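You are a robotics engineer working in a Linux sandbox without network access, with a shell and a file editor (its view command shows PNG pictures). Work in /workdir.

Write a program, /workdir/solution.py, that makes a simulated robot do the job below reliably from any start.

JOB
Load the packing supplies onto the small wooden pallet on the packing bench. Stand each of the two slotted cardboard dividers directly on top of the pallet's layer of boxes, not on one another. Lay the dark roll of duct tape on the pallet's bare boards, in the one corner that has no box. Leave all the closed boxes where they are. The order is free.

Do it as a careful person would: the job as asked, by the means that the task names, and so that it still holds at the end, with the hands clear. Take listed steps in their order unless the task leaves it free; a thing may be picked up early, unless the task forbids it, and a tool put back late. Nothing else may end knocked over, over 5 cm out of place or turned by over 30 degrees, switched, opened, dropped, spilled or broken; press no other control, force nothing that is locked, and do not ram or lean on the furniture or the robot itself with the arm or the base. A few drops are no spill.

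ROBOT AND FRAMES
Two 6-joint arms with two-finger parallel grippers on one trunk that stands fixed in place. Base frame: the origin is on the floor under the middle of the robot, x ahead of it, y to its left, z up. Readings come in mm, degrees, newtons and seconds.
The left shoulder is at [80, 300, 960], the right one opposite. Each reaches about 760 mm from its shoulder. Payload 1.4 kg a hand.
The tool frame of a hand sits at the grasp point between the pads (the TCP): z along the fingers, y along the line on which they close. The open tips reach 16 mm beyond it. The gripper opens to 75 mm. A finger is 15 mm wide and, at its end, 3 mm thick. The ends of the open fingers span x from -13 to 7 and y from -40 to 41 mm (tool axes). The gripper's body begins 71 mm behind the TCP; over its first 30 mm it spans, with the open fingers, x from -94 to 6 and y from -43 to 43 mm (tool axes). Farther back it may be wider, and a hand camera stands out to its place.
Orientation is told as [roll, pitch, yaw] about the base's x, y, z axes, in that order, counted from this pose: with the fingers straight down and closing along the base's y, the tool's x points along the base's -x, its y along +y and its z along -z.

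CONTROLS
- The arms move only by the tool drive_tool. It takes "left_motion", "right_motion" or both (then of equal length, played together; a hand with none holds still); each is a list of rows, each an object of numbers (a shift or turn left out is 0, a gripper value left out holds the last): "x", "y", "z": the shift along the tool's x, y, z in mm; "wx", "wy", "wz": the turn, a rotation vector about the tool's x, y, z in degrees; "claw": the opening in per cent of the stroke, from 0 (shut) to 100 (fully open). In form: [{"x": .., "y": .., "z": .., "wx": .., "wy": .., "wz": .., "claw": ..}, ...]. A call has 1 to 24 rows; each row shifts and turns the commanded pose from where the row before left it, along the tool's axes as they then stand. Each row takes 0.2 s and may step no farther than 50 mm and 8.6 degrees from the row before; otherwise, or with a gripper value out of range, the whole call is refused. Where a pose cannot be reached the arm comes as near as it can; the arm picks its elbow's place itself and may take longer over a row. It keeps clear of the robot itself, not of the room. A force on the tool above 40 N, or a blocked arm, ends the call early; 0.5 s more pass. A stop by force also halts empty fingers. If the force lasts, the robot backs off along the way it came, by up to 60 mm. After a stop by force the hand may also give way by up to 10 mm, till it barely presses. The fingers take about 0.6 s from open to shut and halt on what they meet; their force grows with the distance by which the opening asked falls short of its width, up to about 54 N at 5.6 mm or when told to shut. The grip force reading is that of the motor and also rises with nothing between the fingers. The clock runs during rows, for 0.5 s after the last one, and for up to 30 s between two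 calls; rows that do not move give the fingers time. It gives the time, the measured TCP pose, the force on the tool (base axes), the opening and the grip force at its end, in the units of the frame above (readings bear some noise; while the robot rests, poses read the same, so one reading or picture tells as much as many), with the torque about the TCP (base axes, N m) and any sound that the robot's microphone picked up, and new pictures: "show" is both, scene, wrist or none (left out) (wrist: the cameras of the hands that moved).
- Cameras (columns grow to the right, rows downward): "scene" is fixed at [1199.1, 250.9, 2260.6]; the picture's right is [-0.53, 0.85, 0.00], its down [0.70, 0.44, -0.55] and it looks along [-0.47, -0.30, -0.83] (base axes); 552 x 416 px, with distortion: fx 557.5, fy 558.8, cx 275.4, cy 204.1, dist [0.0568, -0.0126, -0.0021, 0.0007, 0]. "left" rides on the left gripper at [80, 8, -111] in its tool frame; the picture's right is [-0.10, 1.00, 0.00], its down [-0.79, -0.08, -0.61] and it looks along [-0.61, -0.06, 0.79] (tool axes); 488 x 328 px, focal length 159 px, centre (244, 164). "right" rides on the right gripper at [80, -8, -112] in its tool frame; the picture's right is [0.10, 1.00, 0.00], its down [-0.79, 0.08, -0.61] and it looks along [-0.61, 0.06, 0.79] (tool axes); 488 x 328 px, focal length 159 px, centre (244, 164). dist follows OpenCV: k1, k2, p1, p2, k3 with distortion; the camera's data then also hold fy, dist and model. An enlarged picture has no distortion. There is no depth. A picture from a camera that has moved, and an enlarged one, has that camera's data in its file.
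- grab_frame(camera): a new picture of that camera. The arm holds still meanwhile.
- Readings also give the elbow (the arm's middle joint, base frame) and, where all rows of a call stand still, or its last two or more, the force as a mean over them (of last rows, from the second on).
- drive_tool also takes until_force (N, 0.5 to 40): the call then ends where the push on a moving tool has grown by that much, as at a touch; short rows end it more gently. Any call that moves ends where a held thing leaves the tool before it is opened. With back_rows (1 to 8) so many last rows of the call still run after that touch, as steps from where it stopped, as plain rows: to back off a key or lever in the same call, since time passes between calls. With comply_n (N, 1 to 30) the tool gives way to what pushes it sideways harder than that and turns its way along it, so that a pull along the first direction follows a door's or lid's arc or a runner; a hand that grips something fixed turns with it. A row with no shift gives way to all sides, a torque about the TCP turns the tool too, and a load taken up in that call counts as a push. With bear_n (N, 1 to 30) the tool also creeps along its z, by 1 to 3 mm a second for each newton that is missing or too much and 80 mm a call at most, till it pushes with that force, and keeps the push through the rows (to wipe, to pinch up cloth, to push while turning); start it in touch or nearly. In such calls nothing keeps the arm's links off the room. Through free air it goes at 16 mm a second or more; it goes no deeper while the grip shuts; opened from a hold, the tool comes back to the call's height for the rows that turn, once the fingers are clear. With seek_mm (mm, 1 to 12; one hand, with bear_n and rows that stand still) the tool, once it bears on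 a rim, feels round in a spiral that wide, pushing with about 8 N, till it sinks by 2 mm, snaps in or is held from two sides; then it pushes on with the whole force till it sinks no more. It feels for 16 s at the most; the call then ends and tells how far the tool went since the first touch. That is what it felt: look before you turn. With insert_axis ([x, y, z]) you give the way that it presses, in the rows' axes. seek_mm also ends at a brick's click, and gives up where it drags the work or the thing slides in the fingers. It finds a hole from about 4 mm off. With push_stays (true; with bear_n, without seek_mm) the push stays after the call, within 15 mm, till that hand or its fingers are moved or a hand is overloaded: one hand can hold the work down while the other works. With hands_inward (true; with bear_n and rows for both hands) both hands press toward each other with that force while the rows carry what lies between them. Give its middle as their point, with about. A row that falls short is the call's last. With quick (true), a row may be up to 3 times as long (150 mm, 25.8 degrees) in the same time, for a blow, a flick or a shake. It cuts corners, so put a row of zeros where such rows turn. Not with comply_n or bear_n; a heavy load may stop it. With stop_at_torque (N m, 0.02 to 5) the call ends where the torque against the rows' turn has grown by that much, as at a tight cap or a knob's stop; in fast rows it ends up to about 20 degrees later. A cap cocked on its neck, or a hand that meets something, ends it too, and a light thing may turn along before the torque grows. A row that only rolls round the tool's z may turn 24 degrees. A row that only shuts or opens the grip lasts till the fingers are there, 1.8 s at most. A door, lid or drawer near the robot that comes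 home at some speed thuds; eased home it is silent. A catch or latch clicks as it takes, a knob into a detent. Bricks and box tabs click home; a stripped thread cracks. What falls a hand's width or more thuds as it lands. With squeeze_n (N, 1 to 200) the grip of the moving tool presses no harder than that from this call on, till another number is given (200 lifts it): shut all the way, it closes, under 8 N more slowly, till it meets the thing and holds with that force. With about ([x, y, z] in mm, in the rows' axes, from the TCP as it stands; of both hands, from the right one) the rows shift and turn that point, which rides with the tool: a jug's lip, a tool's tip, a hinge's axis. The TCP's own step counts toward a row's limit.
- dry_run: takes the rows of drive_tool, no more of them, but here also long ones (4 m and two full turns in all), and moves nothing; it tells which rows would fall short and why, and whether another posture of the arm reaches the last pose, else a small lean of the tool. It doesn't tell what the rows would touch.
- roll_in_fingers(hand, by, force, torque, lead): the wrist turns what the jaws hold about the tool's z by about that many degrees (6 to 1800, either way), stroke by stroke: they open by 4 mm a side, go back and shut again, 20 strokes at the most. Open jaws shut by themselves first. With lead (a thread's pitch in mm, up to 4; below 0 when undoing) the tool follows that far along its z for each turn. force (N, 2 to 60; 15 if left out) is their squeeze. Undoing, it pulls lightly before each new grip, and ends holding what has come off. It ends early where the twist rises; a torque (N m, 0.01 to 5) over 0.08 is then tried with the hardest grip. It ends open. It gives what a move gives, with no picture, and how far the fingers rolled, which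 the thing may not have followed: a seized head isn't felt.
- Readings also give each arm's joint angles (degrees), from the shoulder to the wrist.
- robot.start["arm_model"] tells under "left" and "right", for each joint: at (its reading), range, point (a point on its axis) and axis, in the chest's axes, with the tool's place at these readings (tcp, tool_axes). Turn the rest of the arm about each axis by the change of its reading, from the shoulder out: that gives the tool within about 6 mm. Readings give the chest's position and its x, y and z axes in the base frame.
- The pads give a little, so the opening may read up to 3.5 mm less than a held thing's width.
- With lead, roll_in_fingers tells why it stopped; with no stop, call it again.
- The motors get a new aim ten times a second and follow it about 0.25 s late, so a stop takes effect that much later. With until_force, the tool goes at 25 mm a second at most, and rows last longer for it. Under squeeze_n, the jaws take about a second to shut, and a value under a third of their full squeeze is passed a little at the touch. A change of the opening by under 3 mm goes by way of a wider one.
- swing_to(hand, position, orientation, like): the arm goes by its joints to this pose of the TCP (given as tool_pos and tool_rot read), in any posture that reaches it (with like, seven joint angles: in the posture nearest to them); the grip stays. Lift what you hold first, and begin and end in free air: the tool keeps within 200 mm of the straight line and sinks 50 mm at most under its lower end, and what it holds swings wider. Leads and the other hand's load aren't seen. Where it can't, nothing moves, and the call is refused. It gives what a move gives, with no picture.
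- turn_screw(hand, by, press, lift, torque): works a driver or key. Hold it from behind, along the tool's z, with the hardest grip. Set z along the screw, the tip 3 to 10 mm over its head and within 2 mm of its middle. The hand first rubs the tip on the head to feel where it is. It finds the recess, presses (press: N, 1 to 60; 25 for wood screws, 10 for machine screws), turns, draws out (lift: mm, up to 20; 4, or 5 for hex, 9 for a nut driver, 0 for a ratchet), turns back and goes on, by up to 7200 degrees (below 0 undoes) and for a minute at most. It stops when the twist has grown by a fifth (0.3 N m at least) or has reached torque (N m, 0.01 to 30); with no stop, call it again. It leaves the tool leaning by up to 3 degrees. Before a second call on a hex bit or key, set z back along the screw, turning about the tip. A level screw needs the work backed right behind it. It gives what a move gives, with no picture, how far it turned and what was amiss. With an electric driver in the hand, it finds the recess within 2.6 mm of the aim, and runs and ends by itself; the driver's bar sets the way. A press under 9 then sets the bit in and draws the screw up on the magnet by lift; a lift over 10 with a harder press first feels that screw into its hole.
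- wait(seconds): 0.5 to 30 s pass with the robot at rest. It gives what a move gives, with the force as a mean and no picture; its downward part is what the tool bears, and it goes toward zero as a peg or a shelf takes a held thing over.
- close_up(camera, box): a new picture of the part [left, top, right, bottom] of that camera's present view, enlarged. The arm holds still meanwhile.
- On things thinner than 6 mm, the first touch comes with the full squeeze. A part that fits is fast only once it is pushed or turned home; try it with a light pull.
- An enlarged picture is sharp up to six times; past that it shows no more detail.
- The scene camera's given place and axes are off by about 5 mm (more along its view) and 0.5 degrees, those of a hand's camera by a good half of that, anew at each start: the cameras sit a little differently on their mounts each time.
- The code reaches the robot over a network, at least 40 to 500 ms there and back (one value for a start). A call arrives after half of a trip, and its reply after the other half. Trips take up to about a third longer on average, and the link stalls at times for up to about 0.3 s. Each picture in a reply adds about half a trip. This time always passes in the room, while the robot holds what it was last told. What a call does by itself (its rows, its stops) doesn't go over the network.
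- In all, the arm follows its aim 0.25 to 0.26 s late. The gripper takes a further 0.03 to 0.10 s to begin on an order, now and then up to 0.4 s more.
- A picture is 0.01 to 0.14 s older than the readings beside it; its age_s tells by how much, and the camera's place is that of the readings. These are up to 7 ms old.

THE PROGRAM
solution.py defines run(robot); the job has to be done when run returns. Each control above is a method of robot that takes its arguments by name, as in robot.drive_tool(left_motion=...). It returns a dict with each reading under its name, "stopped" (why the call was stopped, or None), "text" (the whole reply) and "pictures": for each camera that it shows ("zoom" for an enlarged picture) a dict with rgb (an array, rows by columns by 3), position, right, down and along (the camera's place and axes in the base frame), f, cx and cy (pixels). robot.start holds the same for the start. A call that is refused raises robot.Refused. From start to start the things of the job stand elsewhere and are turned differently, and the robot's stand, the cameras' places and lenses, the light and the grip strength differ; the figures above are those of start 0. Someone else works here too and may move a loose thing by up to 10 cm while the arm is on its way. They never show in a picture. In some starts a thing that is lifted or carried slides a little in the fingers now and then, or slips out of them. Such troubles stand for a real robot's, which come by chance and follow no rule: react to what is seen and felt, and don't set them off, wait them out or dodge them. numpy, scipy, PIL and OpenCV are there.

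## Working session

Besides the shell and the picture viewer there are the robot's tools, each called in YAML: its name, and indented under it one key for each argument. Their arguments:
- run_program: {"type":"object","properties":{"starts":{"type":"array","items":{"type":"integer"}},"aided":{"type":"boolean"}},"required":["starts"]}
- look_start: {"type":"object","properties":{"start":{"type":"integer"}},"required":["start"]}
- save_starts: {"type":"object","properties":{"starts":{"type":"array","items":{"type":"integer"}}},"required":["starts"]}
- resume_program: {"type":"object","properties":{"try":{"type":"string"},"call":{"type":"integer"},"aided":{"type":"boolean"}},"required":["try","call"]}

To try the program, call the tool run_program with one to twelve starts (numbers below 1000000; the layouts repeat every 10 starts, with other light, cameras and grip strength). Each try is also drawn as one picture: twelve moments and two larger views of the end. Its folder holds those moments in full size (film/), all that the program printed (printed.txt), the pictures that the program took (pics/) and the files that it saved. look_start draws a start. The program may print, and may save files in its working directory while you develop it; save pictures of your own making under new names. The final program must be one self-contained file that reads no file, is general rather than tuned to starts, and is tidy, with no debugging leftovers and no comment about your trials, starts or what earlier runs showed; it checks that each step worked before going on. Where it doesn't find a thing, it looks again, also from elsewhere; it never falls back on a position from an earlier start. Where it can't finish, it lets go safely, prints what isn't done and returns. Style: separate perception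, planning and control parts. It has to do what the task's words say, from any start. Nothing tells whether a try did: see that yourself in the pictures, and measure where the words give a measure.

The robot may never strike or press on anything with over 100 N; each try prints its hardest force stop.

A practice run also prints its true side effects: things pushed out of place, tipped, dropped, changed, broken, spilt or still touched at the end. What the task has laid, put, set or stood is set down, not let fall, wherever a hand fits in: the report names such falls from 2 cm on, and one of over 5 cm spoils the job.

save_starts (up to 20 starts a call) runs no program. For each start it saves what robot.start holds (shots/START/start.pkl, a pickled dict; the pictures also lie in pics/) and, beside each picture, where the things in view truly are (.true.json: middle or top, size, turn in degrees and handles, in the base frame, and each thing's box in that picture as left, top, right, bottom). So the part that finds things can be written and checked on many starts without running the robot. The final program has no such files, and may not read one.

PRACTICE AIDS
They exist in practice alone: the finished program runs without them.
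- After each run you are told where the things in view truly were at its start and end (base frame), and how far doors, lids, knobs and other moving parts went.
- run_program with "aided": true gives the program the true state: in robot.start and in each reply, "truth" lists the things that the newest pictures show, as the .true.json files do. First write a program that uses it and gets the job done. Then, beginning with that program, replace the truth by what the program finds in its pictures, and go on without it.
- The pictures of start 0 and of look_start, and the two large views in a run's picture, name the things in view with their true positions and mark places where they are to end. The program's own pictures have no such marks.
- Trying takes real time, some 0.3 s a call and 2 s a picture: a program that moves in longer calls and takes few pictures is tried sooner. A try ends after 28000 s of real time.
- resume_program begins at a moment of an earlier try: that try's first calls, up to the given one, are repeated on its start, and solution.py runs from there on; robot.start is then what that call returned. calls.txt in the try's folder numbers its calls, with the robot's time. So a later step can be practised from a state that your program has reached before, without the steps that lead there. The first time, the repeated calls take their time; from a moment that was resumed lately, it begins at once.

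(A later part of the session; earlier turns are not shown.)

```bash
cd /workdir && cat src/50_plan.py
```

```text
# ======================================================================================
# Planning: grips and places
# ======================================================================================

HOVER = {"divider": 46.0, "tape": 65.0}     # how high over its place a carried thing arrives
FLATTEST_PINCH = 73.0                       # a roll that asks for a flatter hand is drawn nearer first
FINGER_CORNER = np.array([7.0, 0.0, 16.0])  # the corner of a fingertip that is lowest when the tool leans forward


@dataclass
class Stage:
    """A pose of the tool in a thing's frame, how near the hand has to come to it, and in what strides."""
    pose: Pose
    within: float
    stride: float


@dataclass
class Grip:
    """A way to hold a thing; the poses are the tool's, in the thing's frame."""
    stages: list    # the hand looks from each, and shuts at the last
    then: Pose      # where it goes next
    opening: float  # while it approaches
    widths: tuple   # least and greatest opening while it holds
    cost: float

    @property
    def pose(self):
        return self.stages[-1].pose

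    @property
    def pitch(self):
        return 180 - self.pose.tilt


def divider_grips():
    """Pinches of a panel's free end, near its top, from the side."""
    ends = [(np.array([side * DIVIDER[0] / 2, cross]), 90 + 90 * side, 0.0)
            for side in (-1, 1) for cross in (-CROSS_PANEL_Y, CROSS_PANEL_Y)]
    ends += [(np.array([0, side * DIVIDER[1] / 2]), -90 * side, 8.0) for side in (-1, 1)]
    for end, heading, cost in ends:
        ahead = turn(heading * Z) @ X
        for depth, height, extra in ((53, 120, 0), (42, 118, 3), (30, 118, 9), (20, 108, 15)):
            for pitch in range(50, 96, 5):
                pose = Pose(np.array([*end, height]) + depth * ahead, tool_axes(heading, pitch))
                stages = [Stage(pose.shifted(-(depth + 85) * ahead + 30 * Z), 25, 30),
                          Stage(pose.shifted(-(depth + 32) * ahead), 6, 30), Stage(pose, 2.5, 25)]
                yield Grip(stages, pose.shifted(28 * Z), 60.0, (0.2, 5.0), cost + extra + 0.1 * abs(pitch - 75))


def dip_stages(frame, corner, pitch):
    """Stages that dip the fingertips' lowest corner into a roll, at this point of a frame that faces the roll."""
    pose = frame @ Pose(np.array(corner), tool_axes(0, pitch)) @ Pose(-FINGER_CORNER, np.eye(3))
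    ahead, dip = frame.R[:, 0], TAPE_HEIGHT - corner[2]
    return [Stage(pose.shifted(-75 * ahead + 95 * Z), 25, 30), Stage(pose.shifted(-20 * ahead + (dip + 22) * Z), 6, 30),
            Stage(pose.shifted((dip + 7) * Z), 3, 15), Stage(pose, 2.2, 9)]


def tape_grips(heading, deepest=18.0, chord=42.0):
    """Pinches of the roll's wall at its left or right, as steep as reach allows.

    One finger dips into the hole, as deep as lets it take up only `chord` of the hole's width.
    """
    for pitch in range(30, 84, 2):
        slope = np.radians(pitch)
        dip = min(deepest, chord * np.sin(slope) * np.cos(slope))
        behind, before = dip * np.tan(slope), min(dip / np.tan(slope), 15 * np.cos(slope))
        inner = np.sqrt(HOLE_RADIUS ** 2 - ((behind + before) / 2) ** 2)
        for side in (-1, 1):
            for swing in (0, -8, 8):
                frame = Pose.upright([0, 0, 0], heading + swing)
                corner = [(behind - before) / 2, side * (inner + TAPE_RADIUS) / 2, TAPE_HEIGHT - dip]
                stages = dip_stages(frame, corner, pitch)
                lifted = stages[-1].pose.shifted(frame([-8, 0, 28]))
                yield Grip(stages, lifted, 58.0, (12.0, 36.0), 0.5 * pitch + 0.05 * abs(swing) + 0.5 * side)


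def tape_hooks(heading, pull=32.0, play=4.0):
    """Ways to draw a far roll nearer: the shut fingers dip into its hole and pull at the near rim."""
    frame = Pose.upright([0, 0, 0], heading)
    for pitch in range(60, 80, 2):
        for dip in (9.0, 7.0, 5.0):
            corner = [dip * np.tan(np.radians(pitch)) + play - HOLE_RADIUS, 0, TAPE_HEIGHT - dip]
            stages = dip_stages(frame, corner, pitch)
            yield Grip(stages, stages[-1].pose.shifted(frame([-pull - play, 0, 0])), 0.0, (-5.0, 5.0), 0.5 * pitch - dip)


@dataclass
class Hold:
    """A thing in a hand."""
    hand: object
    thing: Thing
    grip: Grip
    held: Pose  # the thing's pose in the tool frame

    @property
    def pose(self):
        return self.hand.pose @ self.held

    @property
    def swing(self):
        """How far the thing will still hang when it lands.

        The hand levels a thing that has swung down in the fingers, but not by pointing upward, which would put
        its camera on the boxes.
        """
        return max(min(self.grip.pose.tilt, 92) - self.held.inverse().tilt, 0)

    @property
    def settled(self):
        """The thing's pose in the tool frame once it rests."""
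        return swung(self.held, -self.swing)

    def envelope(self):
        """Points in the tool frame that the thing takes up, or would if it swung; those may come nearer to things."""
        points, up = self.thing.shape.points, 15 * self.held.R[:, 2]
        swings = [swung(self.settled, angle)(points[points[:, 2] == 0]) + up for angle in self.thing.shape.swings]
        return np.vstack([self.held(points), *swings])

    def landing(self, place, swing):
        """The tool pose at which the thing, hanging by `swing`, has its lowest point where that is to rest."""
        tool = place @ self.settled.inverse()
        resting, hanging = (tool(swung(self.settled, angle)(self.thing.shape.points)) for angle in (0, swing))
        return tool.shifted((resting - hanging)[hanging[:, 2].argmin()])

    def over(self, place, height=None):
        """The tool pose that holds the thing so high over its landing, or as high as it arrives."""
        return self.landing(place, self.swing).shifted((height or HOVER[self.thing.name]) * Z)


@dataclass
class Move:
    hand: object
    grip: Grip
    place: Pose = None  # none if the thing is only drawn nearer


class Planner:
    """Chooses the hand, the grip and the place for a thing."""

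    def __init__(self, hands, pallet, things):
        self.hands, self.pallet, self.things = hands, pallet, things
        self.stands = []   # what the tape was found lying on
        self.side = 1.0    # the end of the pallet at which the supplies wait
        self.known = 320   # how far from the pallet's middle the bench is known at that end

    def note_supplies(self):
        """Notes on which side the supplies wait, and the box that the tape lies on."""
        waiting = [thing for thing in self.things if thing.seen and not self.pallet.holds(thing)]
        if waiting:
            self.known = 800
            self.side = np.sign(sum(self.pallet.pose.local(thing.pose.p)[1] for thing in waiting))
        for thing in waiting:
            raised = thing.pose.p[2] - self.pallet.bench
            if thing.shape is TAPE_SHAPE and abs(raised - BOX[2]) < 25 and not self.stands:
                x, y, _ = BOX / 2 + [15, 50, 0]
                self.stands = [block(Pose(thing.pose.p, self.pallet.pose.R), [-x, -y, -raised], [x, y, 0])]

    def solids(self, hand, without=None):
        """All that a hand has to keep clear of."""
        plate, mast = block(ORIGIN, [-120, -450, 800], [130, 450, 890]), block(ORIGIN, [-50, -30, 800], [10, 30, 2000])
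        unknown = block(self.pallet.pose, [-230, self.side * self.known, -210], [1200, self.side * 1500, 130])
        return [plate, mast, unknown, *self.pallet.solids(), *self.stands, *solids_of(self.things, without),
                *(other.body() for other in self.hands if other is not hand)]

    def hazard(self, points):
        """How bad it would be to lose a thing at these points: the worse the higher, and the nearer the bench's edge."""
        inside = self.pallet.pose.local(points)[..., 0] + PALLET[0] / 2
        return ((points[..., 2] - self.pallet.bench) / 100) ** 2 + np.maximum(90 - inside, 0) / 15

    def _grips(self, hand, thing, pose, for_tape=tape_grips):
        """The grips that a hand can make on a thing in this pose, best first."""
        heading = bearing(pose.p - hand.arm.base) - pose.yaw
        space, usable = Space(hand.arm, self.solids(hand, thing), 60.0), []
        for grip in for_tape(heading) if thing.shape is TAPE_SHAPE else divider_grips():
            slack, gap = space.room([pose @ grip.then, *(pose @ stage.pose for stage in grip.stages)])
            if slack > 2 and gap > 3:
                usable.append((grip.cost - min(slack, 9) - 0.1 * min(slack, 25) - 0.3 * min(gap, 20), grip))
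        return [grip for _, grip in sorted(usable, key=lambda pair: pair[0])]

    def _layer_places(self, thing, least_margin=8.0):
        """Places for a divider on the boxes, best first; the first divider goes to one end, best the far one."""
        placed = solids_of([other for other in self.things
                            if other.shape is DIVIDER_SHAPE and self.pallet.holds(other)], thing)
        places = []
        for yaw, x, y in product((0, 90, -15, 15, -30, 30, -45, 45), range(-100, 101, 20), range(-200, 201, 10)):
            pose = self.pallet.pose @ Pose.upright([x, y, 0], yaw)
            margin, points = self.pallet.margin_on_layer(pose), pose(middles(DIVIDER_SHAPE.top) - 20 * Z)
            gap = min((solid.distance(points).min() for solid in placed), default=99)
            if margin > least_margin and gap > 25:
                room = 0.0 if placed else 0.1 * abs(y) - 0.05 * self.side * y
                places.append((min(margin, 26) + 0.4 * min(gap, 70) + room - 0.2 * abs(yaw) - 0.03 * abs(x), pose))
        return [pose for _, pose in sorted(places, key=lambda pair: -pair[0])]

    def _stopovers(self, thing, taker):
        """Places to leave a thing at for the other hand: on the bench beside the pallet, or at the layer's edge."""
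        solids, places = self.solids(taker, thing), []
        near = 105 if thing.shape is DIVIDER_SHAPE else 130
        for y, x in product(range(390, 640, 30), range(-near, 1, 30)):
            pose = self.pallet.pose @ Pose.upright([x, self.side * y, self.pallet.bench - self.pallet.top])
            points = pose(thing.shape.points * [1, 1, 0.5] + 40 * Z)
            if min(solid.distance(points).min() for solid in solids) > 25 and self._grips(taker, thing, pose):
                places.append(pose)
        return places + (self._layer_places(thing, -25.0) if thing.shape is DIVIDER_SHAPE else [])

    def goals(self, thing):
        if thing.shape is DIVIDER_SHAPE:
            return self._layer_places(thing)
        off_boxes = self.pallet.pose.R @ [*np.multiply(self.pallet.shape.free, [4, 7]), 0]
        return [Pose(self.pallet.corner + off_boxes, self.pallet.pose.R)]

    def place_for(self, hold, places, spare=0.0):
        """The first of these places, turned as suits the hand, at which it can set down what it holds, or None."""
        arm, tools = hold.hand.arm, (hold.landing(ORIGIN, 0), hold.over(ORIGIN))
        space = Space(arm, self.solids(hold.hand, hold.thing), 50.0)
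        spins = turn(np.arange(0, 360, hold.thing.shape.symmetry or 5)[:, None] * Z)
        R = np.reshape([place.R for place in places], (-1, 1, 3, 3)) @ spins
        p = np.reshape([place.p for place in places], (-1, 1, 3)) + [R @ tool.p for tool in tools]
        joints, slack = arm.solve(p, R @ tools[0].R)
        askew, slack = np.abs(wrap(bearing(R @ tools[0].R[:, 2]) - bearing(p[0] - arm.base))), slack.min(0)
        in_reach = np.flatnonzero((slack > 6 + spare).any(1))
        for k in in_reach[::len(in_reach) // 60 + 1]:
            gap = space.gaps(joints[:, k]).min((0, 2))
            usable = (slack[k] > 6 + spare) & (gap > 3 + spare)
            if usable.any():
                merit = np.minimum(slack[k], 20) + np.minimum(gap, 25) - 0.2 * askew[k]
                return Pose(places[k].p, R[k, np.where(usable, merit, -np.inf).argmax()])
        return None

    def choices(self, hold, place):
        """Lists of places for a held thing: the planned one, others that serve, then any to take it up again from."""
        yield from ([place], [place])
        yield from (self.goals(hold.thing) for _ in range(2))
        yield self._stopovers(hold.thing, hold.hand) + [hold.thing.pose]

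    def _move_to(self, hand, thing, grips, places, spare=0.0):
        for grip in grips:
            place = self.place_for(Hold(hand, thing, grip, grip.pose.inverse()), places, spare)
            if place:
                return Move(hand, grip, place)
        return None

    def _draw_nearer(self, hand, thing, grips):
        """A pull for a roll that is too far for a deep pinch, if it still lies well on its box; else None."""
        if thing.shape is not TAPE_SHAPE or any(grip.pitch < FLATTEST_PINCH for grip in grips):
            return None
        if not any(np.linalg.norm(stand.pose(stand.half * Z) - thing.pose.p) < 15 for stand in self.stands):
            return None
        return next((Move(hand, hook) for hook in self._grips(hand, thing, thing.pose, tape_hooks)), None)

    def _moves(self, thing, hands):
        grips, goals = {hand: self._grips(hand, thing, thing.pose) for hand in hands}, self.goals(thing)
        ends = np.array([pose.p for pose in (thing.pose, *goals[:1])])
        hands = sorted(hands, key=lambda hand: np.linalg.norm(ends - hand.arm.base, axis=1).max())
        if thing.tries <= 2:
            yield from (self._draw_nearer(hand, thing, sum(grips.values(), [])) for hand in hands)
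        yield from (self._move_to(hand, thing, grips[hand][:30], goals[:8]) for hand in hands)
        yield from (self._move_to(hand, thing, grips[hand][::2], goals, spare=8.0) for hand in hands)
        for hand, other in permutations(self.hands):
            if grips.get(hand):
                yield self._move_to(hand, thing, grips[hand][::2], self._stopovers(thing, other))

    def plan(self, thing, hands):
        """A move of one of these hands that brings a thing to its goal or a step toward it, or None."""
        return next(filter(None, self._moves(thing, hands)), None)
```

```bash
cd /workdir && cat src/70_job.py src/85_debug.py src/90_run.py
```

```text
# ======================================================================================
# The job
# ======================================================================================

UNKNOWN_BENCH = block(ORIGIN, [340, -1500, 0], [1500, 1500, 1190])  # kept clear of until the pallet is found
MOST_TRIES = 6
LIGHT_SQUEEZE = 10.0


class Job:
    def __init__(self, robot):
        link = Link(robot)
        self.hands = [Hand(link, side) for side in ("right", "left")]
        self.eyes = Eyes(link, self.hands)
        self.things = [Thing(DIVIDER_SHAPE), Thing(DIVIDER_SHAPE), Thing(TAPE_SHAPE)]
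        self.pallet = self.planner = None

    def space(self, hand, hold=None):
        solids = self.planner.solids(hand, hold and hold.thing) if self.planner else [UNKNOWN_BENCH]
        load = (hold.envelope(), self.planner.hazard) if hold else ()
        return Space(hand.arm, solids, hand.opening, *load)

    def go(self, hand, goal, hold=None, planned=None):
        """Takes a hand, perhaps with a thing in it, to a pose: by the stops of a planned way if that is still clear."""
        space, start, end = self.space(hand, hold), hand.joints, hand.arm.joints(goal)
        way = planned and [start, *planned[1:-1], end]
        if not (way and space.passable(way)):
            debug("new way", bool(planned))
            way = space.route(start, end)
        if way is None:
            raise Setback(f"no clear way for the {hand.side} hand")
        debug("route", hand.side, [hand.arm.pose(r).p.round() for r in way[1:]])
        hand.travel(way)

    def park(self, hand, swing=50.0):
        """Takes an empty hand up and aside, out of the scene camera's way."""
        heading = swing * np.sign(hand.arm.base[1])
        goal = Pose(hand.arm.base + turn(heading * Z) @ [310, 0, 280], tool_axes(heading, 72))
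        if miss(hand.pose, goal) > 30:
            self.go(hand, goal)

    def look_from(self, hand, target, reach=290, pitch=60):
        heading = bearing(target - hand.arm.base)
        self.go(hand, Pose(hand.arm.base + turn(heading * Z) @ [reach, 0, 320], tool_axes(heading, pitch)))

    def find_pallet(self):
        for swing in (50.0, 75.0, 25.0):
            for hand in self.hands:
                self.park(hand, swing)
            self.pallet = self.eyes.find_pallet()
            if self.pallet:
                break
        else:
            raise Setback("the pallet is not to be seen")
        self.planner = Planner(self.hands, self.pallet, self.things)
        debug("pallet", self.pallet.pose.p, self.pallet.pose.yaw, self.pallet.shape.free)
        for hand, doubt in zip(self.hands, (10.0, 4.0)):
            for reach in (290, 260):
                self.look_from(hand, self.pallet.pose.p, reach)
                if self.eyes.tie(hand, self.pallet, doubt):
                    break
            self.park(hand)
            debug("pallet", self.pallet.pose.p, self.pallet.pose.yaw, self.pallet.shape.free)

    def survey(self):
        """Finds all things anew; for one that doesn't show, it moves the arms and then looks from the hands."""
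        for thing in self.things:
            thing.seen = False
        for swing in (50.0, 75.0):
            for hand in self.hands:
                self.park(hand, swing)
            self.eyes.survey(self.pallet, self.things)
            if all(thing.seen for thing in self.things):
                break
        for hand in self.hands:
            for missing in (thing for thing in self.things if not thing.seen):
                self.look_from(hand, missing.pose.p if missing.pose else hand.arm.base + X)
                self.eyes.survey(self.pallet, self.things, hand)
            self.park(hand)
        for thing in self.things:
            thing.pose = thing.pose if thing.seen else None
        self.planner.note_supplies()
        debug("survey", [f"{t.name} {t.seen} {t.pose.p if t.pose else None} {t.pose.yaw if t.pose else 0:.0f};" for t in self.things])

    def close_in(self, thing, hand, stage):
        """Brings a hand to a stage of a grip, and has its camera confirm that it is there."""
        for _ in range(3):
            hand.reach(thing.pose @ stage.pose, stage.within, stage.stride)
            if not self.eyes.follow(hand, thing, self.pallet.boxes()):
                raise Setback(f"the {thing.name} is not where it was")
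            if miss(hand.pose, thing.pose @ stage.pose) < 1.3 * stage.within:
                return
        if miss(hand.pose, thing.pose @ stage.pose) > 2.5 * stage.within:
            raise Setback(f"the {hand.side} hand doesn't get to the {thing.name}")

    def approach(self, thing):
        """Plans a move and looks at the thing from the hand that is to make it; then plans by that nearer view."""
        hands = self.hands
        for _ in range(2):
            move = self.planner.plan(thing, hands)
            if move is None:
                raise Setback(f"no hand can take the {thing.name} to its place")
            debug("plan", thing.name, thing.pose.p, move.hand.side, move.grip.pose.p, "pitch", move.grip.pitch, move.place and move.place.p, move.place and move.place.yaw)
            hands = [move.hand]
            move.hand.set_opening(move.grip.opening)
            self.go(move.hand, thing.pose @ move.grip.stages[0].pose)
            self.close_in(thing, move.hand, move.grip.stages[0])
        return move

    def pick(self, thing, hand, grip):
        """Closes in on a thing stage by stage and grips it; backs out again if that fails."""
        passed = [hand.pose]
        try:
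            for stage in grip.stages[1:]:
                self.close_in(thing, hand, stage)
                passed.append(hand.pose)
            debug_grip(self, hand, thing, grip)
            hold = Hold(hand, thing, grip, hand.pose.inverse() @ thing.pose)
            hand.set_opening(0)
            debug("grip", hand.opening, hand._reading("finger_force"))
            if not hand.holds(grip.widths):
                raise Setback(f"the fingers missed the {thing.name}")
            return hold
        except Setback:
            hand.set_opening(grip.opening)
            for pose in reversed(passed):
                hand.reach(pose, 10.0)
            raise

    def cover(self, thing):
        """What may hide a thing from the scene camera, apart from the arms."""
        return self.pallet.boxes() + solids_of(self.things, thing)

    def check(self, hold):
        """Makes sure that a thing is still held, and notes how it lies in the fingers now."""
        hand, thing = hold.hand, hold.thing
        if not hand.holds(hold.grip.widths):
            raise Setback(f"the {thing.name} slipped out")
        held = self.eyes.in_fingers(hand, thing.shape, hold.held, self.cover(thing))
        if held is None:
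            raise Setback(f"the {thing.name} doesn't show in the fingers")
        hold.held = held
        debug("held", hold.hand.opening, hold.pose.tilt, hold.held.inverse().p, "pitch", 180 - hold.held.inverse().tilt, "swing", hold.swing)

    def set_down(self, hold, place, planned):
        """Carries a held thing over its place and lowers it under the cameras' eyes."""
        hand, thing, swing, sightings = hold.hand, hold.thing, hold.swing, 0
        self.go(hand, hold.over(place), hold, planned)
        debug_provoke(self, hold)
        for height in (HOVER[thing.name] - 10, HOVER[thing.name] / 2, 8.0):
            self.check(hold)
            if hold.swing > swing + 10:
                raise Setback(f"the {thing.name} has swung down in the fingers")
            sightings += self.eyes.locate_load(hand, thing.shape, hold.held, self.cover(thing), 1 / (sightings + 1))
            debug("hover", hold.pose.p - place.p, hold.pose.tilt)
            hand.reach(hold.over(place, height), 2.5, 15.0)
        if hold.swing > 8:
            self.roll_upright(hold, place)
        touched = hand.press_down(hand.pose.p[2] - hold.landing(place, 0).p[2] + 16)
        debug("down", touched, hold.pose.p - place.p)
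        debug_truth(self, thing, hand)

    def roll_upright(self, hold, place):
        """Stands a hanging thing on its lowest edge and leads it back over that edge in a light grip."""
        hold.hand.press_down(20.0)
        hold.hand.set_opening(0, LIGHT_SQUEEZE)
        for swing in np.linspace(hold.swing, 3, int(hold.swing / 6) + 2)[1:]:
            hold.hand.reach(hold.landing(place, swing), 6.0, 15.0)
            debug("roll", swing, hold.hand.pose.p - hold.landing(place, swing).p)
            debug_truth(self, hold.thing, hold.hand)

    def let_go(self, hold):
        """Opens the fingers and draws them out the way that they came in."""
        hand, grip, start = hold.hand, hold.grip, hold.hand.pose
        rest = start @ hold.settled
        hold.thing.pose = Pose.upright(rest.p, rest.yaw)
        hand.set_opening(min(grip.opening, 50.0))
        for stage in grip.stages[-2:0:-1]:
            hand.reach(start.shifted(hold.thing.pose.R @ (stage.pose.p - grip.pose.p)), 8.0, 30.0)

    def deliver(self, hold, place):
        """Lifts a gripped thing and sets it down: at its place, else at another, else straight below the hand."""
        hand, thing = hold.hand, hold.thing
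        lifted = thing.pose @ hold.grip.then
        planned = self.space(hand, hold).route(hand.arm.joints(lifted), hand.arm.joints(hold.over(place)))
        for attempt, places in enumerate(self.planner.choices(hold, place)):
            try:
                if attempt == 0:
                    hand.reach(lifted, 8.0, 15.0)
                self.check(hold)
                place = self.planner.place_for(hold, places)
                if place:
                    return self.set_down(hold, place, planned if attempt == 0 else None)
            except Setback as setback:
                print(f"Setback: {setback}.")
                debug_truth(self, thing, hand)
                if not hand.holds(hold.grip.widths):
                    return
        hand.press_down(350.0, 8.0)

    def bring(self, thing):
        thing.tries += 1
        move = self.approach(thing)
        hold = self.pick(thing, move.hand, move.grip)
        try:
            if move.place:
                self.deliver(hold, move.place)
            else:
                move.hand.reach(thing.pose @ move.grip.then, 4.0, 10.0)
        finally:
            self.let_go(hold)

    def next_thing(self):
        """A thing that is still to be moved and bears no other: dividers first, unless they keep failing."""
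        waiting = [thing for thing in self.things
                   if thing.seen and thing.tries < MOST_TRIES and not self.pallet.holds(thing)
                   and not any(thing.bears(other) for other in self.things)]
        return min(waiting, key=lambda thing: (thing.tries // 3, thing.shape is TAPE_SHAPE), default=None)

    def report(self):
        undone = [thing for thing in self.things if not (self.pallet and self.pallet.holds(thing))]
        for thing in undone:
            print(f"Not done: a {thing.name}", "is not in its place." if thing.seen else "was not found.")
        if not undone:
            print("Done: both dividers stand on the boxes and the tape lies in the free corner.")

    def work(self):
        """Looks, brings one thing and looks again, until the last look shows nothing more to do."""
        for _ in range(len(self.things) * MOST_TRIES + 3):
            try:
                if self.pallet is None:
                    self.find_pallet()
                self.survey()
                thing = self.next_thing()
                if thing is None:
                    break
                self.bring(thing)
            except Setback as setback:
                print(f"Setback: {setback}.")
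        self.report()
import pickle
np.set_printoptions(precision=1, suppress=True)
LOG = []
CLOCK = {}
def fmt(a):
    if isinstance(a, Fit): return f"<{a.pose.p} yaw {a.pose.yaw:.1f} tilt {a.pose.tilt:.1f} s {a.support:.2f} n {a.extent:.0f}>"
    if isinstance(a, (float, np.floating)): return f"{a:.2f}"
    if isinstance(a, list): return " ".join(fmt(x) for x in a)
    return str(a)
def debug(*a):
    with open("debug.txt", "a") as f: f.write(f"{CLOCK.get('t', 0):.0f} " + " ".join(fmt(x) for x in a) + "\n")
_print = print
def print(*a): _print(*a); debug("PRINT", *a)
def overlay(view, items):
    im = view.rgb[:, :, ::-1].copy()
    for shape, pose, col in items:
        e = shape.seen_from(pose.local(view.pose.p)); e = e[view.depth(pose(middles(e))) > 15]
        for p, q in zip(view.project(pose(e[:, :3])), view.project(pose(e[:, 3:6]))):
            p, q = p + (q - p) * .25, p + (q - p) * .75
            if np.abs([p, q]).max() < 5000: cv2.line(im, tuple((p * 16).astype(int)), tuple((q * 16).astype(int)), col, 1, cv2.LINE_AA, 4)
    return im
def debug_fit(what, shape, guess, fit, view, hand=None):
    k = len(LOG); LOG.append(0)
    debug(what, k, getattr(shape, "name", "layer"), fit, "moved", fit.pose.p - guess.p, *(["tcp in thing", fit.pose.local(hand.pose.p)] if hand else []))
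    cv2.imwrite(f"fit{k:03d}.jpg", overlay(view, [(shape, guess, (0, 0, 255)), (shape, fit.pose, (0, 255, 0))]))
def debug_truth(job, thing, hand):
    if not job.eyes.scene.link.robot.start.get("truth"): return
    r = job.eyes.scene.link.robot.close_up(camera="scene", box=job.eyes.scene.whole.window(hand.pose.p[None], 60))
    if r.get("truth"): debug("TRUE", [(o["centre"], o["yaw"], o["tilt"]) for o in r["truth"] if thing.name in o["name"]])
def debug_grip(job, hand, thing, grip):
    debug("grip miss", thing.pose.local(hand.pose.p) - grip.pose.p, turn_vector(hand.pose.R @ (thing.pose @ grip.pose).R.T), "thing", thing.pose.p)
    debug_truth(job, thing, hand)


_drive0 = Hand._drive
def _drive1(self, rows, **o):
    try: _drive0(self, rows, **o)
    finally:
        r = self.link.readings
        CLOCK['t'] = r['time_s']
        with open("moves.txt", "a") as f: f.write(f"{r['time_s']} {self.side} n{len(rows)} true {self.pose.p} aim {self.arm.pose(self.command).p} op {self.opening} ff {self._reading('finger_force')} F {self._reading('contact_force')} q {self.joints.round(2).tolist()} lead {(self.command - self.joints).round(2).tolist()} {r['stopped'] or ''} {[k for k in r['text'].split(chr(10)) if ':' not in k or 'sound' in k or 'hear' in k]}\n")
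Hand._drive = _drive1



PROVOKE = []
def debug_provoke(job, hold):
    if PROVOKE and hold.thing.shape is DIVIDER_SHAPE:
        n = PROVOKE.pop(0)
        if not n: return
        h = hold.hand
        h.reach(h.pose.shifted([-25, 0, 20]), 5.0)
        for k in n:
            h.set_opening(0, k); h.link.call("wait", seconds=0.5); debug("provoked", k, h.opening, h._reading("finger_force")); debug_truth(job, hold.thing, h)
        h.set_opening(0)


def run(robot):
    Job(robot).work()
```

```bash
cd /workdir && cat src/20_vision.py
```

```text
# ======================================================================================
# Perception: fitting outlines to pictures
# ======================================================================================

STEP, LIGHT, DARK = range(3)  # an edge shows as a step in colour, a light line or a dark line
WAYS = 12                     # directions of edges that are told apart


class View:
    """A picture and the camera that took it."""

    def __init__(self, picture, correction=ORIGIN):
        axes = np.column_stack([picture["right"], picture["down"], picture["along"]])
        self.pose = correction @ Pose(np.array(picture["position"], float), Rotation.from_matrix(axes).as_matrix())
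        self.focal = np.array([picture["f"], picture.get("fy", picture["f"])], float)
        self.centre = np.array([picture["cx"], picture["cy"]], float)
        self.dist = np.array(picture.get("dist", np.zeros(5)), float)
        self.size = np.array(picture["rgb"].shape[1::-1])
        self.rgb = picture["rgb"]
        logs = np.log(cv2.GaussianBlur(self.rgb.astype(np.float32), (0, 0), 0.6) + 15)
        red, green, blue = logs.transpose(2, 0, 1)
        self.image = np.dstack([(red + green + blue) / 3, 1.2 * (red - green), 0.9 * (green - blue)])

    def depth(self, points):
        return self.pose.local(points)[..., 2]

    def project(self, points):
        local = self.pose.local(points)
        x, y = np.moveaxis(local[..., :2] / np.maximum(local[..., 2:], 1.0), -1, 0)
        k1, k2, p1, p2, k3 = self.dist
        r = np.minimum(x * x + y * y, 1.0)
        gain = 1 + r * (k1 + r * (k2 + r * k3))
        bent = [x * gain + 2 * p1 * x * y + p2 * (r + 2 * x * x), y * gain + p1 * (r + 2 * y * y) + 2 * p2 * x * y]
        return np.stack(bent, -1) * self.focal + self.centre - 0.5

    def shows(self, points, border=2):
        pixels = self.project(points)
        return (self.depth(points) > 15) & ((pixels > border) & (pixels < self.size - 1 - border)).all(-1)

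    def sample(self, pixels):
        """The picture's brightness and two colour values at these pixels."""
        flat = pixels.reshape(pixels.shape[0], -1, 2).astype(np.float32)
        values = cv2.remap(self.image, flat, None, cv2.INTER_LINEAR, borderMode=cv2.BORDER_REPLICATE)
        return values.reshape(*pixels.shape[:-1], 3)

    def unexplained(self, points, things):
        """Which points are in view and don't show on the outline of one of these things."""
        mask = np.ones(self.size[::-1], np.uint8)
        for thing in things:
            ends = thing.shape.seen_from(thing.pose.local(self.pose.p))[:, :6].reshape(-1, 2, 3)
            ends = thing.pose(ends)[self.shows(thing.pose(ends), -30).all(1)]
            cv2.polylines(mask, list(np.rint(self.project(ends)).astype(np.int32)), False, 0, 4)
        return cv2.remap(mask, self.project(points).astype(np.float32), None, cv2.INTER_NEAREST) * self.shows(points)

    def window(self, points, margin):
        """The box [left, top, right, bottom] round these points, for a close-up."""
        pixels = self.project(points)
        low, high = np.clip(pixels.min(0) - margin, 0, self.size), np.clip(pixels.max(0) + margin, 0, self.size)
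        span = self.size * np.clip(((high - low) / self.size).max(), 1 / 5.5, 1.0)
        corner = np.clip((low + high - span) / 2, 0, self.size - span)
        return [int(v) for v in (*corner, *(corner + span))]


def pieces(start, end, kind, weight=1.0, length=20.0):
    """An edge cut into short pieces: rows of start, end, kind and weight (how surely it shows)."""
    start, end = np.array(start, float), np.array(end, float)
    stops = np.linspace(start, end, max(1, round(np.linalg.norm(end - start) / length)) + 1)
    return np.column_stack([stops[:-1], stops[1:], np.tile([kind, weight], (len(stops) - 1, 1))])


def circle(radius, height, kind, count=28):
    angles = np.linspace(0, 2 * np.pi, count + 1)
    radius *= 1 + (np.pi / count) ** 2 / 3
    stops = np.column_stack([radius * np.cos(angles), radius * np.sin(angles), np.full(count + 1, height)])
    return np.column_stack([stops[:-1], stops[1:], np.tile([kind, 1.0], (count, 1))])


def middles(edges):
    return (edges[:, :3] + edges[:, 3:6]) / 2


def unhidden(edges, solids, eye, frame=ORIGIN):
    points, hidden = frame(middles(edges)), np.zeros(len(edges), bool)
    for solid in solids:
        hidden |= solid.hides(points, eye)
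    return edges[~hidden]


class DividerShape:
    """A long panel along y through two cross panels; the origin is in the middle of its foot."""
    name = "divider"
    line_width = PANEL_THICKNESS + 1
    height = DIVIDER[2]
    symmetry = 180
    swings = (17, 34, 51)  # how far it may swing down in a pinch

    def __init__(self):
        self.panels = [(Pose.upright([0, 0, 0], 90), DIVIDER[1] / 2, 0.0)]  # frame, half length, rounding on top
        self.panels += [(Pose.upright([0, side * CROSS_PANEL_Y, 0]), DIVIDER[0] / 2, 14.0) for side in (-1, 1)]
        self.top = np.vstack([self._rim(panel, 0, self.height, LIGHT) for panel in self.panels])
        self.foot = np.vstack([frame(np.linspace(-half, half, 9)[:, None] * X) for frame, half, _ in self.panels])
        self.points = np.vstack([self.foot + share * self.height * Z for share in (0, 0.5, 1)])

    @staticmethod
    def _rim(panel, face, height, kind, weight=1.0):
        frame, half, rounded = panel
        inner, outer = (8.0, half - 0.7 * rounded) if rounded else (0.0, half)
        return np.vstack([pieces(frame([side * inner, face, height]), frame([side * outer, face, height]), kind, weight)
                          for side in (-1, 1)])

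    def solids(self, pose):
        return [block(pose @ frame, [-half, -1, 0], [half, 1, self.height]) for frame, half, _ in self.panels]

    def seen_from(self, eye):
        edges = []
        for panel in self.panels:
            frame, half, rounded = panel
            along, across, up = frame.local(eye)
            near = np.copysign(PANEL_THICKNESS / 2, across)
            for height, lead, weight in ((self.height, up - self.height, 1.0), (0.0, -up, 0.4)):
                cut_shows = lead > 0.2 * np.linalg.norm(eye)
                edges.append(self._rim(panel, 0 if cut_shows else near, height, LIGHT if cut_shows else STEP, weight))
            for end in (-half, half):
                face, weight = (near, 1.0) if along / end < 1 else (-near, 0.7)
                edges.append(pieces(frame([end, face, 4]), frame([end, face, self.height - 4 - rounded]), STEP, weight))
            if rounded:
                crease = [np.copysign(PANEL_THICKNESS / 2, along), near]
                edges.append(pieces(frame([*crease, 8]), frame([*crease, self.height - 8]), STEP, 0.3))
        return unhidden(np.vstack(edges), [Block(s.pose, s.half - 0.9) for s in self.solids(ORIGIN)], eye)


class TapeShape:
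    """A dark ring with a light core; the origin is in the middle of its lower face."""
    name = "tape"
    line_width = CORE_RADIUS - HOLE_RADIUS
    height = TAPE_HEIGHT
    symmetry = 0
    swings = ()

    def __init__(self):
        core = (CORE_RADIUS + HOLE_RADIUS) / 2
        self.top, self.bottom = (np.vstack([circle(TAPE_RADIUS, z, STEP), circle(core, z, LIGHT)])
                                 for z in (self.height, 0))
        self.points = np.vstack([circle(TAPE_RADIUS, z, STEP, 16)[:, :3] for z in (0, self.height)])

    def solids(self, pose):
        return [block(pose @ Pose.upright([0, 0, 0], yaw), [-TAPE_RADIUS, -24, 0], [TAPE_RADIUS, 24, self.height])
                for yaw in (0, 45, 90, 135)]

    def seen_from(self, eye):
        seen = []
        for face, lead in ((self.top, eye[2] - self.height), (self.bottom, -eye[2])):
            facing = (face[:, 6] == STEP) & (unit(middles(face)[:, :2]) @ eye[:2] > TAPE_RADIUS)
            seen.append(face if lead > 0.12 * np.linalg.norm(eye) else face[facing])
        reach = np.linalg.norm(eye[:2])
        if reach > 1.5 * TAPE_RADIUS:
            for side in (-1, 1):
                foot = turn((bearing(eye) + side * np.degrees(np.arccos(TAPE_RADIUS / reach))) * Z) @ X * TAPE_RADIUS
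                seen.append(pieces(foot + 2 * Z, foot + (self.height - 2) * Z, STEP, length=9.0))
        return np.vstack(seen)


class LayerShape:
    """Three by three boxes, less one corner; the origin is in the middle of their top."""
    line_width = 6.0
    height = 0.0
    symmetry = 180

    def __init__(self, free=None):
        self.free = free
        cells = [(i, j) for i in (-1, 0, 1) for j in (-1, 0, 1) if (i, j) != free]
        edges = []
        for cell in cells:
            for axis, side in ((0, -1), (0, 1), (1, -1), (1, 1)):
                out, along = np.eye(3)[axis] * side, np.eye(3)[1 - axis] * (BOX[1 - axis] / 2 - 4)
                middle = np.array([*(cell * BOX_PITCH), 0])
                if tuple(cell + out[:2]) not in cells:
                    middle += out * (BOX[axis] / 2 - 0.5)
                    edges.append(pieces(middle - along, middle + along, STEP, length=30.0))
                elif side > 0:
                    middle += out * BOX_PITCH[axis] / 2
                    edges.append(pieces(middle - along, middle + along, DARK, length=30.0))
        self.top = np.vstack(edges)
        self.points = middles(self.top)

    def seen_from(self, eye):
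        return self.top


def edge_responses(sample, flank):
    """How plainly a step, a light line and a dark line show; sample(d) gives the colours d across the edge."""
    middle, before, after = sample(0)[..., 0], sample(-flank)[..., 0], sample(flank)[..., 0]
    step = np.sqrt(np.square(sample(1.0) - sample(-1.0)).sum(-1))
    lines = middle - np.maximum(before, after), np.minimum(before, after) - middle
    return [step, *(1.5 * np.maximum(line, 0) for line in lines)]


def edge_maps(image, flank):
    """For each kind and direction of edge, how surely each pixel of an image shows one (0 to 1)."""
    def slid(source, way):
        return cv2.warpAffine(source, np.column_stack([np.eye(2), way]), source.shape[1::-1],
                              borderMode=cv2.BORDER_REPLICATE)

    maps = np.zeros((3, WAYS, *image.shape[:2]), np.float32)
    for way in range(WAYS):
        along, across = turn(way * 180 / WAYS * Z)[:2, :2].T
        smooth = (slid(image, -2.5 * along) + image + slid(image, 2.5 * along)) / 3
        maps[:, way] = edge_responses(lambda d: slid(smooth, d * across), flank)
    return maps ** 2 / (maps ** 2 + 0.12 ** 2)


def widened(strength, blur):
    """How near each pixel is to an edge, beyond what its surroundings give by chance."""
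    width = 2 * int(blur) + 1
    near = cv2.GaussianBlur(cv2.dilate(strength, np.ones((width, width))), (0, 0), blur / 2)
    return near - 0.7 * cv2.blur(near, (4 * width + 13,) * 2)


def way_of(directions):
    return np.rint(bearing(directions) * WAYS / 180).astype(int) % WAYS


def freedom(shift, lift, yaw, tilt):
    """Twists (turn, shift) whose sizes say how far a guess may be off in each way."""
    sizes = np.array([tilt, tilt, yaw, shift, shift, lift], float)
    return np.diag(sizes)[sizes > 0]


class Outline:
    """The pieces of a shape's edges that one picture would show if the shape had a certain pose."""

    def __init__(self, shape, pose, view, solids, border=2):
        edges = unhidden(shape.seen_from(pose.local(view.pose.p)), solids, view.pose.p, pose)
        start, end = view.project(pose(edges[:, :3])), view.project(pose(edges[:, 3:6]))
        keep = view.shows(pose(middles(edges)), border) & (np.linalg.norm(end - start, axis=1) > 1.5)
        self.view, self.start, self.end = view, start[keep], end[keep]
        self.points, self.kind, self.weight = pose(middles(edges[keep])), edges[keep, 6].astype(int), edges[keep, 7]
        self.normal = unit(self.end - self.start) @ [[0, 1], [-1, 0]]
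        self.flank = 1.3 + 0.6 * shape.line_width * view.focal[0] / view.depth(self.points)

    def moved(self, twists, pivot):
        """The pieces' pixels after each of many twists about a pivot."""
        turned = (self.points - pivot) @ np.swapaxes(turn(twists[:, :3]), 1, 2)
        return self.view.project(turned + pivot + twists[:, None, 3:])

    def slope(self, twists, pivot):
        """By how many pixels each twist moves each piece across itself."""
        return 100 * np.einsum("tpk,pk->pt", self.moved(twists / 100, pivot) - self.view.project(self.points), self.normal)

    def overlap(self, maps, twists, pivot, blur):
        """For each twist, the weight of the pieces that it lays near fitting edges."""
        columns, rows = np.moveaxis(np.rint(self.moved(twists, pivot)).astype(int) + 1, -1, 0)
        columns, rows = np.clip(columns, 0, self.view.size[0] + 1), np.clip(rows, 0, self.view.size[1] + 1)
        ways, total = way_of(self.end - self.start), 0.0
        for kind, way in set(zip(self.kind, ways)):
            group = (self.kind == kind) & (ways == way)
            total += np.pad(widened(maps[kind, way], blur), 1)[rows[:, group], columns[:, group]] @ self.weight[group]
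        return total

    def crossings(self, reach=12):
        """The strength and the exact offset of the edges that lie beside each piece, pixel by pixel."""
        offsets = np.arange(-reach - 1, reach + 2)
        line = self.start[:, None] + np.linspace(0.05, 0.95, 7)[:, None] * (self.end - self.start)[:, None]

        def sample(shift):
            across = (offsets + np.reshape(shift, (-1, 1)))[..., None] * self.normal[:, None]
            return self.view.sample(line[:, None] + across[:, :, None]).mean(2)

        response = np.choose(self.kind[:, None], edge_responses(sample, self.flank))
        left, here, right = response[:, :-2], response[:, 1:-1], response[:, 2:]
        strength = np.where((here >= left) & (here > right), here ** 2 / (here ** 2 + 0.07 ** 2), 0)
        vertex = 0.5 * (right - left) / np.maximum(2 * here - left - right, 1e-6)
        return strength, offsets[1:-1] + np.clip(vertex, -0.5, 0.5)


@dataclass
class Fit:
    pose: Pose
    support: float  # share of the visible outline that the pictures bear out, beyond chance
    extent: float   # weight of the outline's pieces that are in view

    def good(self, least=0.55):
        return self.support > least and self.extent > 12


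def best_of(fits, least):
    """The best of the fits that have this much support, or None."""
    return max((fit for fit in fits if fit.good(least)), key=lambda fit: fit.support, default=None)


class Fitter:
    """Finds the pose near a guess at which a shape's outline lies on the edges in some pictures.

    A pose is told as a move: so many of each twist about the pivot, from the guess.
    """

    def __init__(self, shape, guess, views, twists, solids=(), pivot=None):
        self.shape, self.guess, self.views, self.solids = shape, guess, views, solids
        self.twists = np.linalg.qr(twists, mode="r")
        self.pivot = guess(shape.height * Z) if pivot is None else pivot

    def best(self):
        fits = [(self._polish(move), move) for move in self._search()]
        nothing = Fit(self.guess, 0.0, 0.0), 0.0
        return max(fits, key=lambda pair: pair[0].support - 0.004 * np.square(pair[1]).sum(), default=nothing)[0]

    def _pose(self, move):
        twist = move @ self.twists
        return self.guess.turned(twist[:3], self.pivot).shifted(twist[3:])

    def _outlines(self, pose, border=2):
        outlines = [Outline(self.shape, pose, view, self.solids, border) for view in self.views]
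        return [outline for outline in outlines if len(outline.points) >= 6]

    def _search(self, count=4):
        """A few distinct moves that lay the outline near edges, by a narrowing random search."""
        outlines, rng, size = self._outlines(self.guess, -30), np.random.default_rng(0), len(self.twists)
        if not outlines:
            return []
        maps = [edge_maps(outline.view.image, np.median(outline.flank)) for outline in outlines]
        slope = np.vstack([outline.slope(self.twists, self.pivot) for outline in outlines])
        metric, weight = slope.T @ slope / len(slope), sum(outline.weight.sum() for outline in outlines)
        moves = 1.3 * rng.standard_normal((8000, size))
        for blur in np.geomspace(np.clip(np.sqrt(metric.trace()) / 5, 1.5, 8), 1.0, 6):
            score = sum(o.overlap(m, moves @ self.twists, self.pivot, blur) for o, m in zip(outlines, maps)) / weight
            ranked, best = moves[np.argsort(0.004 * (moves ** 2).sum(1) - score)], []
            while len(ranked) and len(best) < 20:
                best.append(ranked[0])
                apart = ranked - ranked[0]
                ranked = ranked[((apart @ metric) * apart).sum(1) > max(blur, 2.5) ** 2]
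            spread = np.linalg.cholesky(np.linalg.inv(metric * size / (1.5 * blur) ** 2 + 3 * np.eye(size)))
            moves = np.vstack([best, np.repeat(best, 100, 0) + rng.standard_normal((100 * len(best), size)) @ spread.T])
        return best[:count]

    def _polish(self, move):
        """The fit that least squares on the nearest edges reach from a move."""
        for blurs in ((3.0, 2.5, 2.0), (2.0, 1.5, 1.2), (1.2, 1.0, 1.0), ()):
            outlines = self._outlines(self._pose(move))
            if not outlines:
                return Fit(self.guess, 0.0, 0.0)
            strength, offset = (np.vstack(part) for part in zip(*(outline.crossings() for outline in outlines)))
            slope = np.vstack([o.slope(self.twists, self.pivot + move @ self.twists[:, 3:]) for o in outlines])
            weight, step = np.concatenate([outline.weight for outline in outlines]), np.zeros(len(move))
            for blur in blurs:
                pull = strength * np.exp(-0.5 * ((offset - (slope @ step)[:, None]) / blur) ** 2)
                target = np.take_along_axis(offset, pull.argmax(1)[:, None], 1)[:, 0]
                weighted = slope.T * weight * pull.max(1)
                step = np.linalg.solve(weighted @ slope + 0.5 * np.eye(len(move)), weighted @ target - 0.5 * move)
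            move = move + step
        borne, *beside = (np.average((strength * np.exp(-0.5 * ((offset - shift) / 1.3) ** 2)).max(1), weights=weight)
                          for shift in (0, -11, -8, -5, 5, 8, 11))
        return Fit(self._pose(move), (borne - np.mean(beside)) / (1 - np.mean(beside)), weight.sum())


def candidates(shape, view, foot, area, count, known=(), cell=4.0, yaw_step=4.0):
    """Likely upright poses of a shape with its origin at height `foot`, found by the edges of its top.

    Gives pairs of score and pose. `area` is [[x, y], [x, y]], two corners of where its middle may be.
    The edges of the known things don't count.
    """
    pad = int(np.linalg.norm(middles(shape.top)[:, :2], axis=1).max() / cell) + 2
    xs, ys = (np.arange(low - pad * cell, high + pad * cell, cell / 2) for low, high in zip(*area))
    grid = np.stack([*np.meshgrid(xs, ys), np.full((len(ys), len(xs)), foot + shape.height)], -1)
    maps = edge_maps(view.sample(view.project(grid)), 1.5 + shape.line_width / cell) * view.unexplained(grid, known)
    kinds = shape.top[:, 6].astype(int)
    near = {kind: [widened(each, 1.0)[::2, ::2].copy() for each in maps[kind]] for kind in set(kinds)}
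    rows, columns = len(ys[::2]) - 2 * pad, len(xs[::2]) - 2 * pad
    best, best_yaw = np.full((rows, columns), -1.0), np.zeros((rows, columns))
    for yaw in np.arange(-shape.symmetry / 2, shape.symmetry / 2, yaw_step) if shape.symmetry else [0.0]:
        turned = Pose.upright([0, 0, 0], yaw)
        spots = np.rint(turned(middles(shape.top))[:, :2] / cell).astype(int) + pad
        score = sum(near[kind][way][j:j + rows, i:i + columns] for (i, j), kind, way
                    in zip(spots, kinds, way_of(turned(shape.top[:, 3:6] - shape.top[:, :3])))) / len(spots)
        best_yaw[score > best] = yaw
        best = np.maximum(best, score)
    found = []
    for _ in range(count):
        j, i = np.unravel_index(best.argmax(), best.shape)
        found.append((best[j, i], Pose.upright([xs[2 * (i + pad)], ys[2 * (j + pad)], foot], best_yaw[j, i])))
        best[max(j - 6, 0):j + 7, max(i - 6, 0):i + 7] = -1
    return found
```

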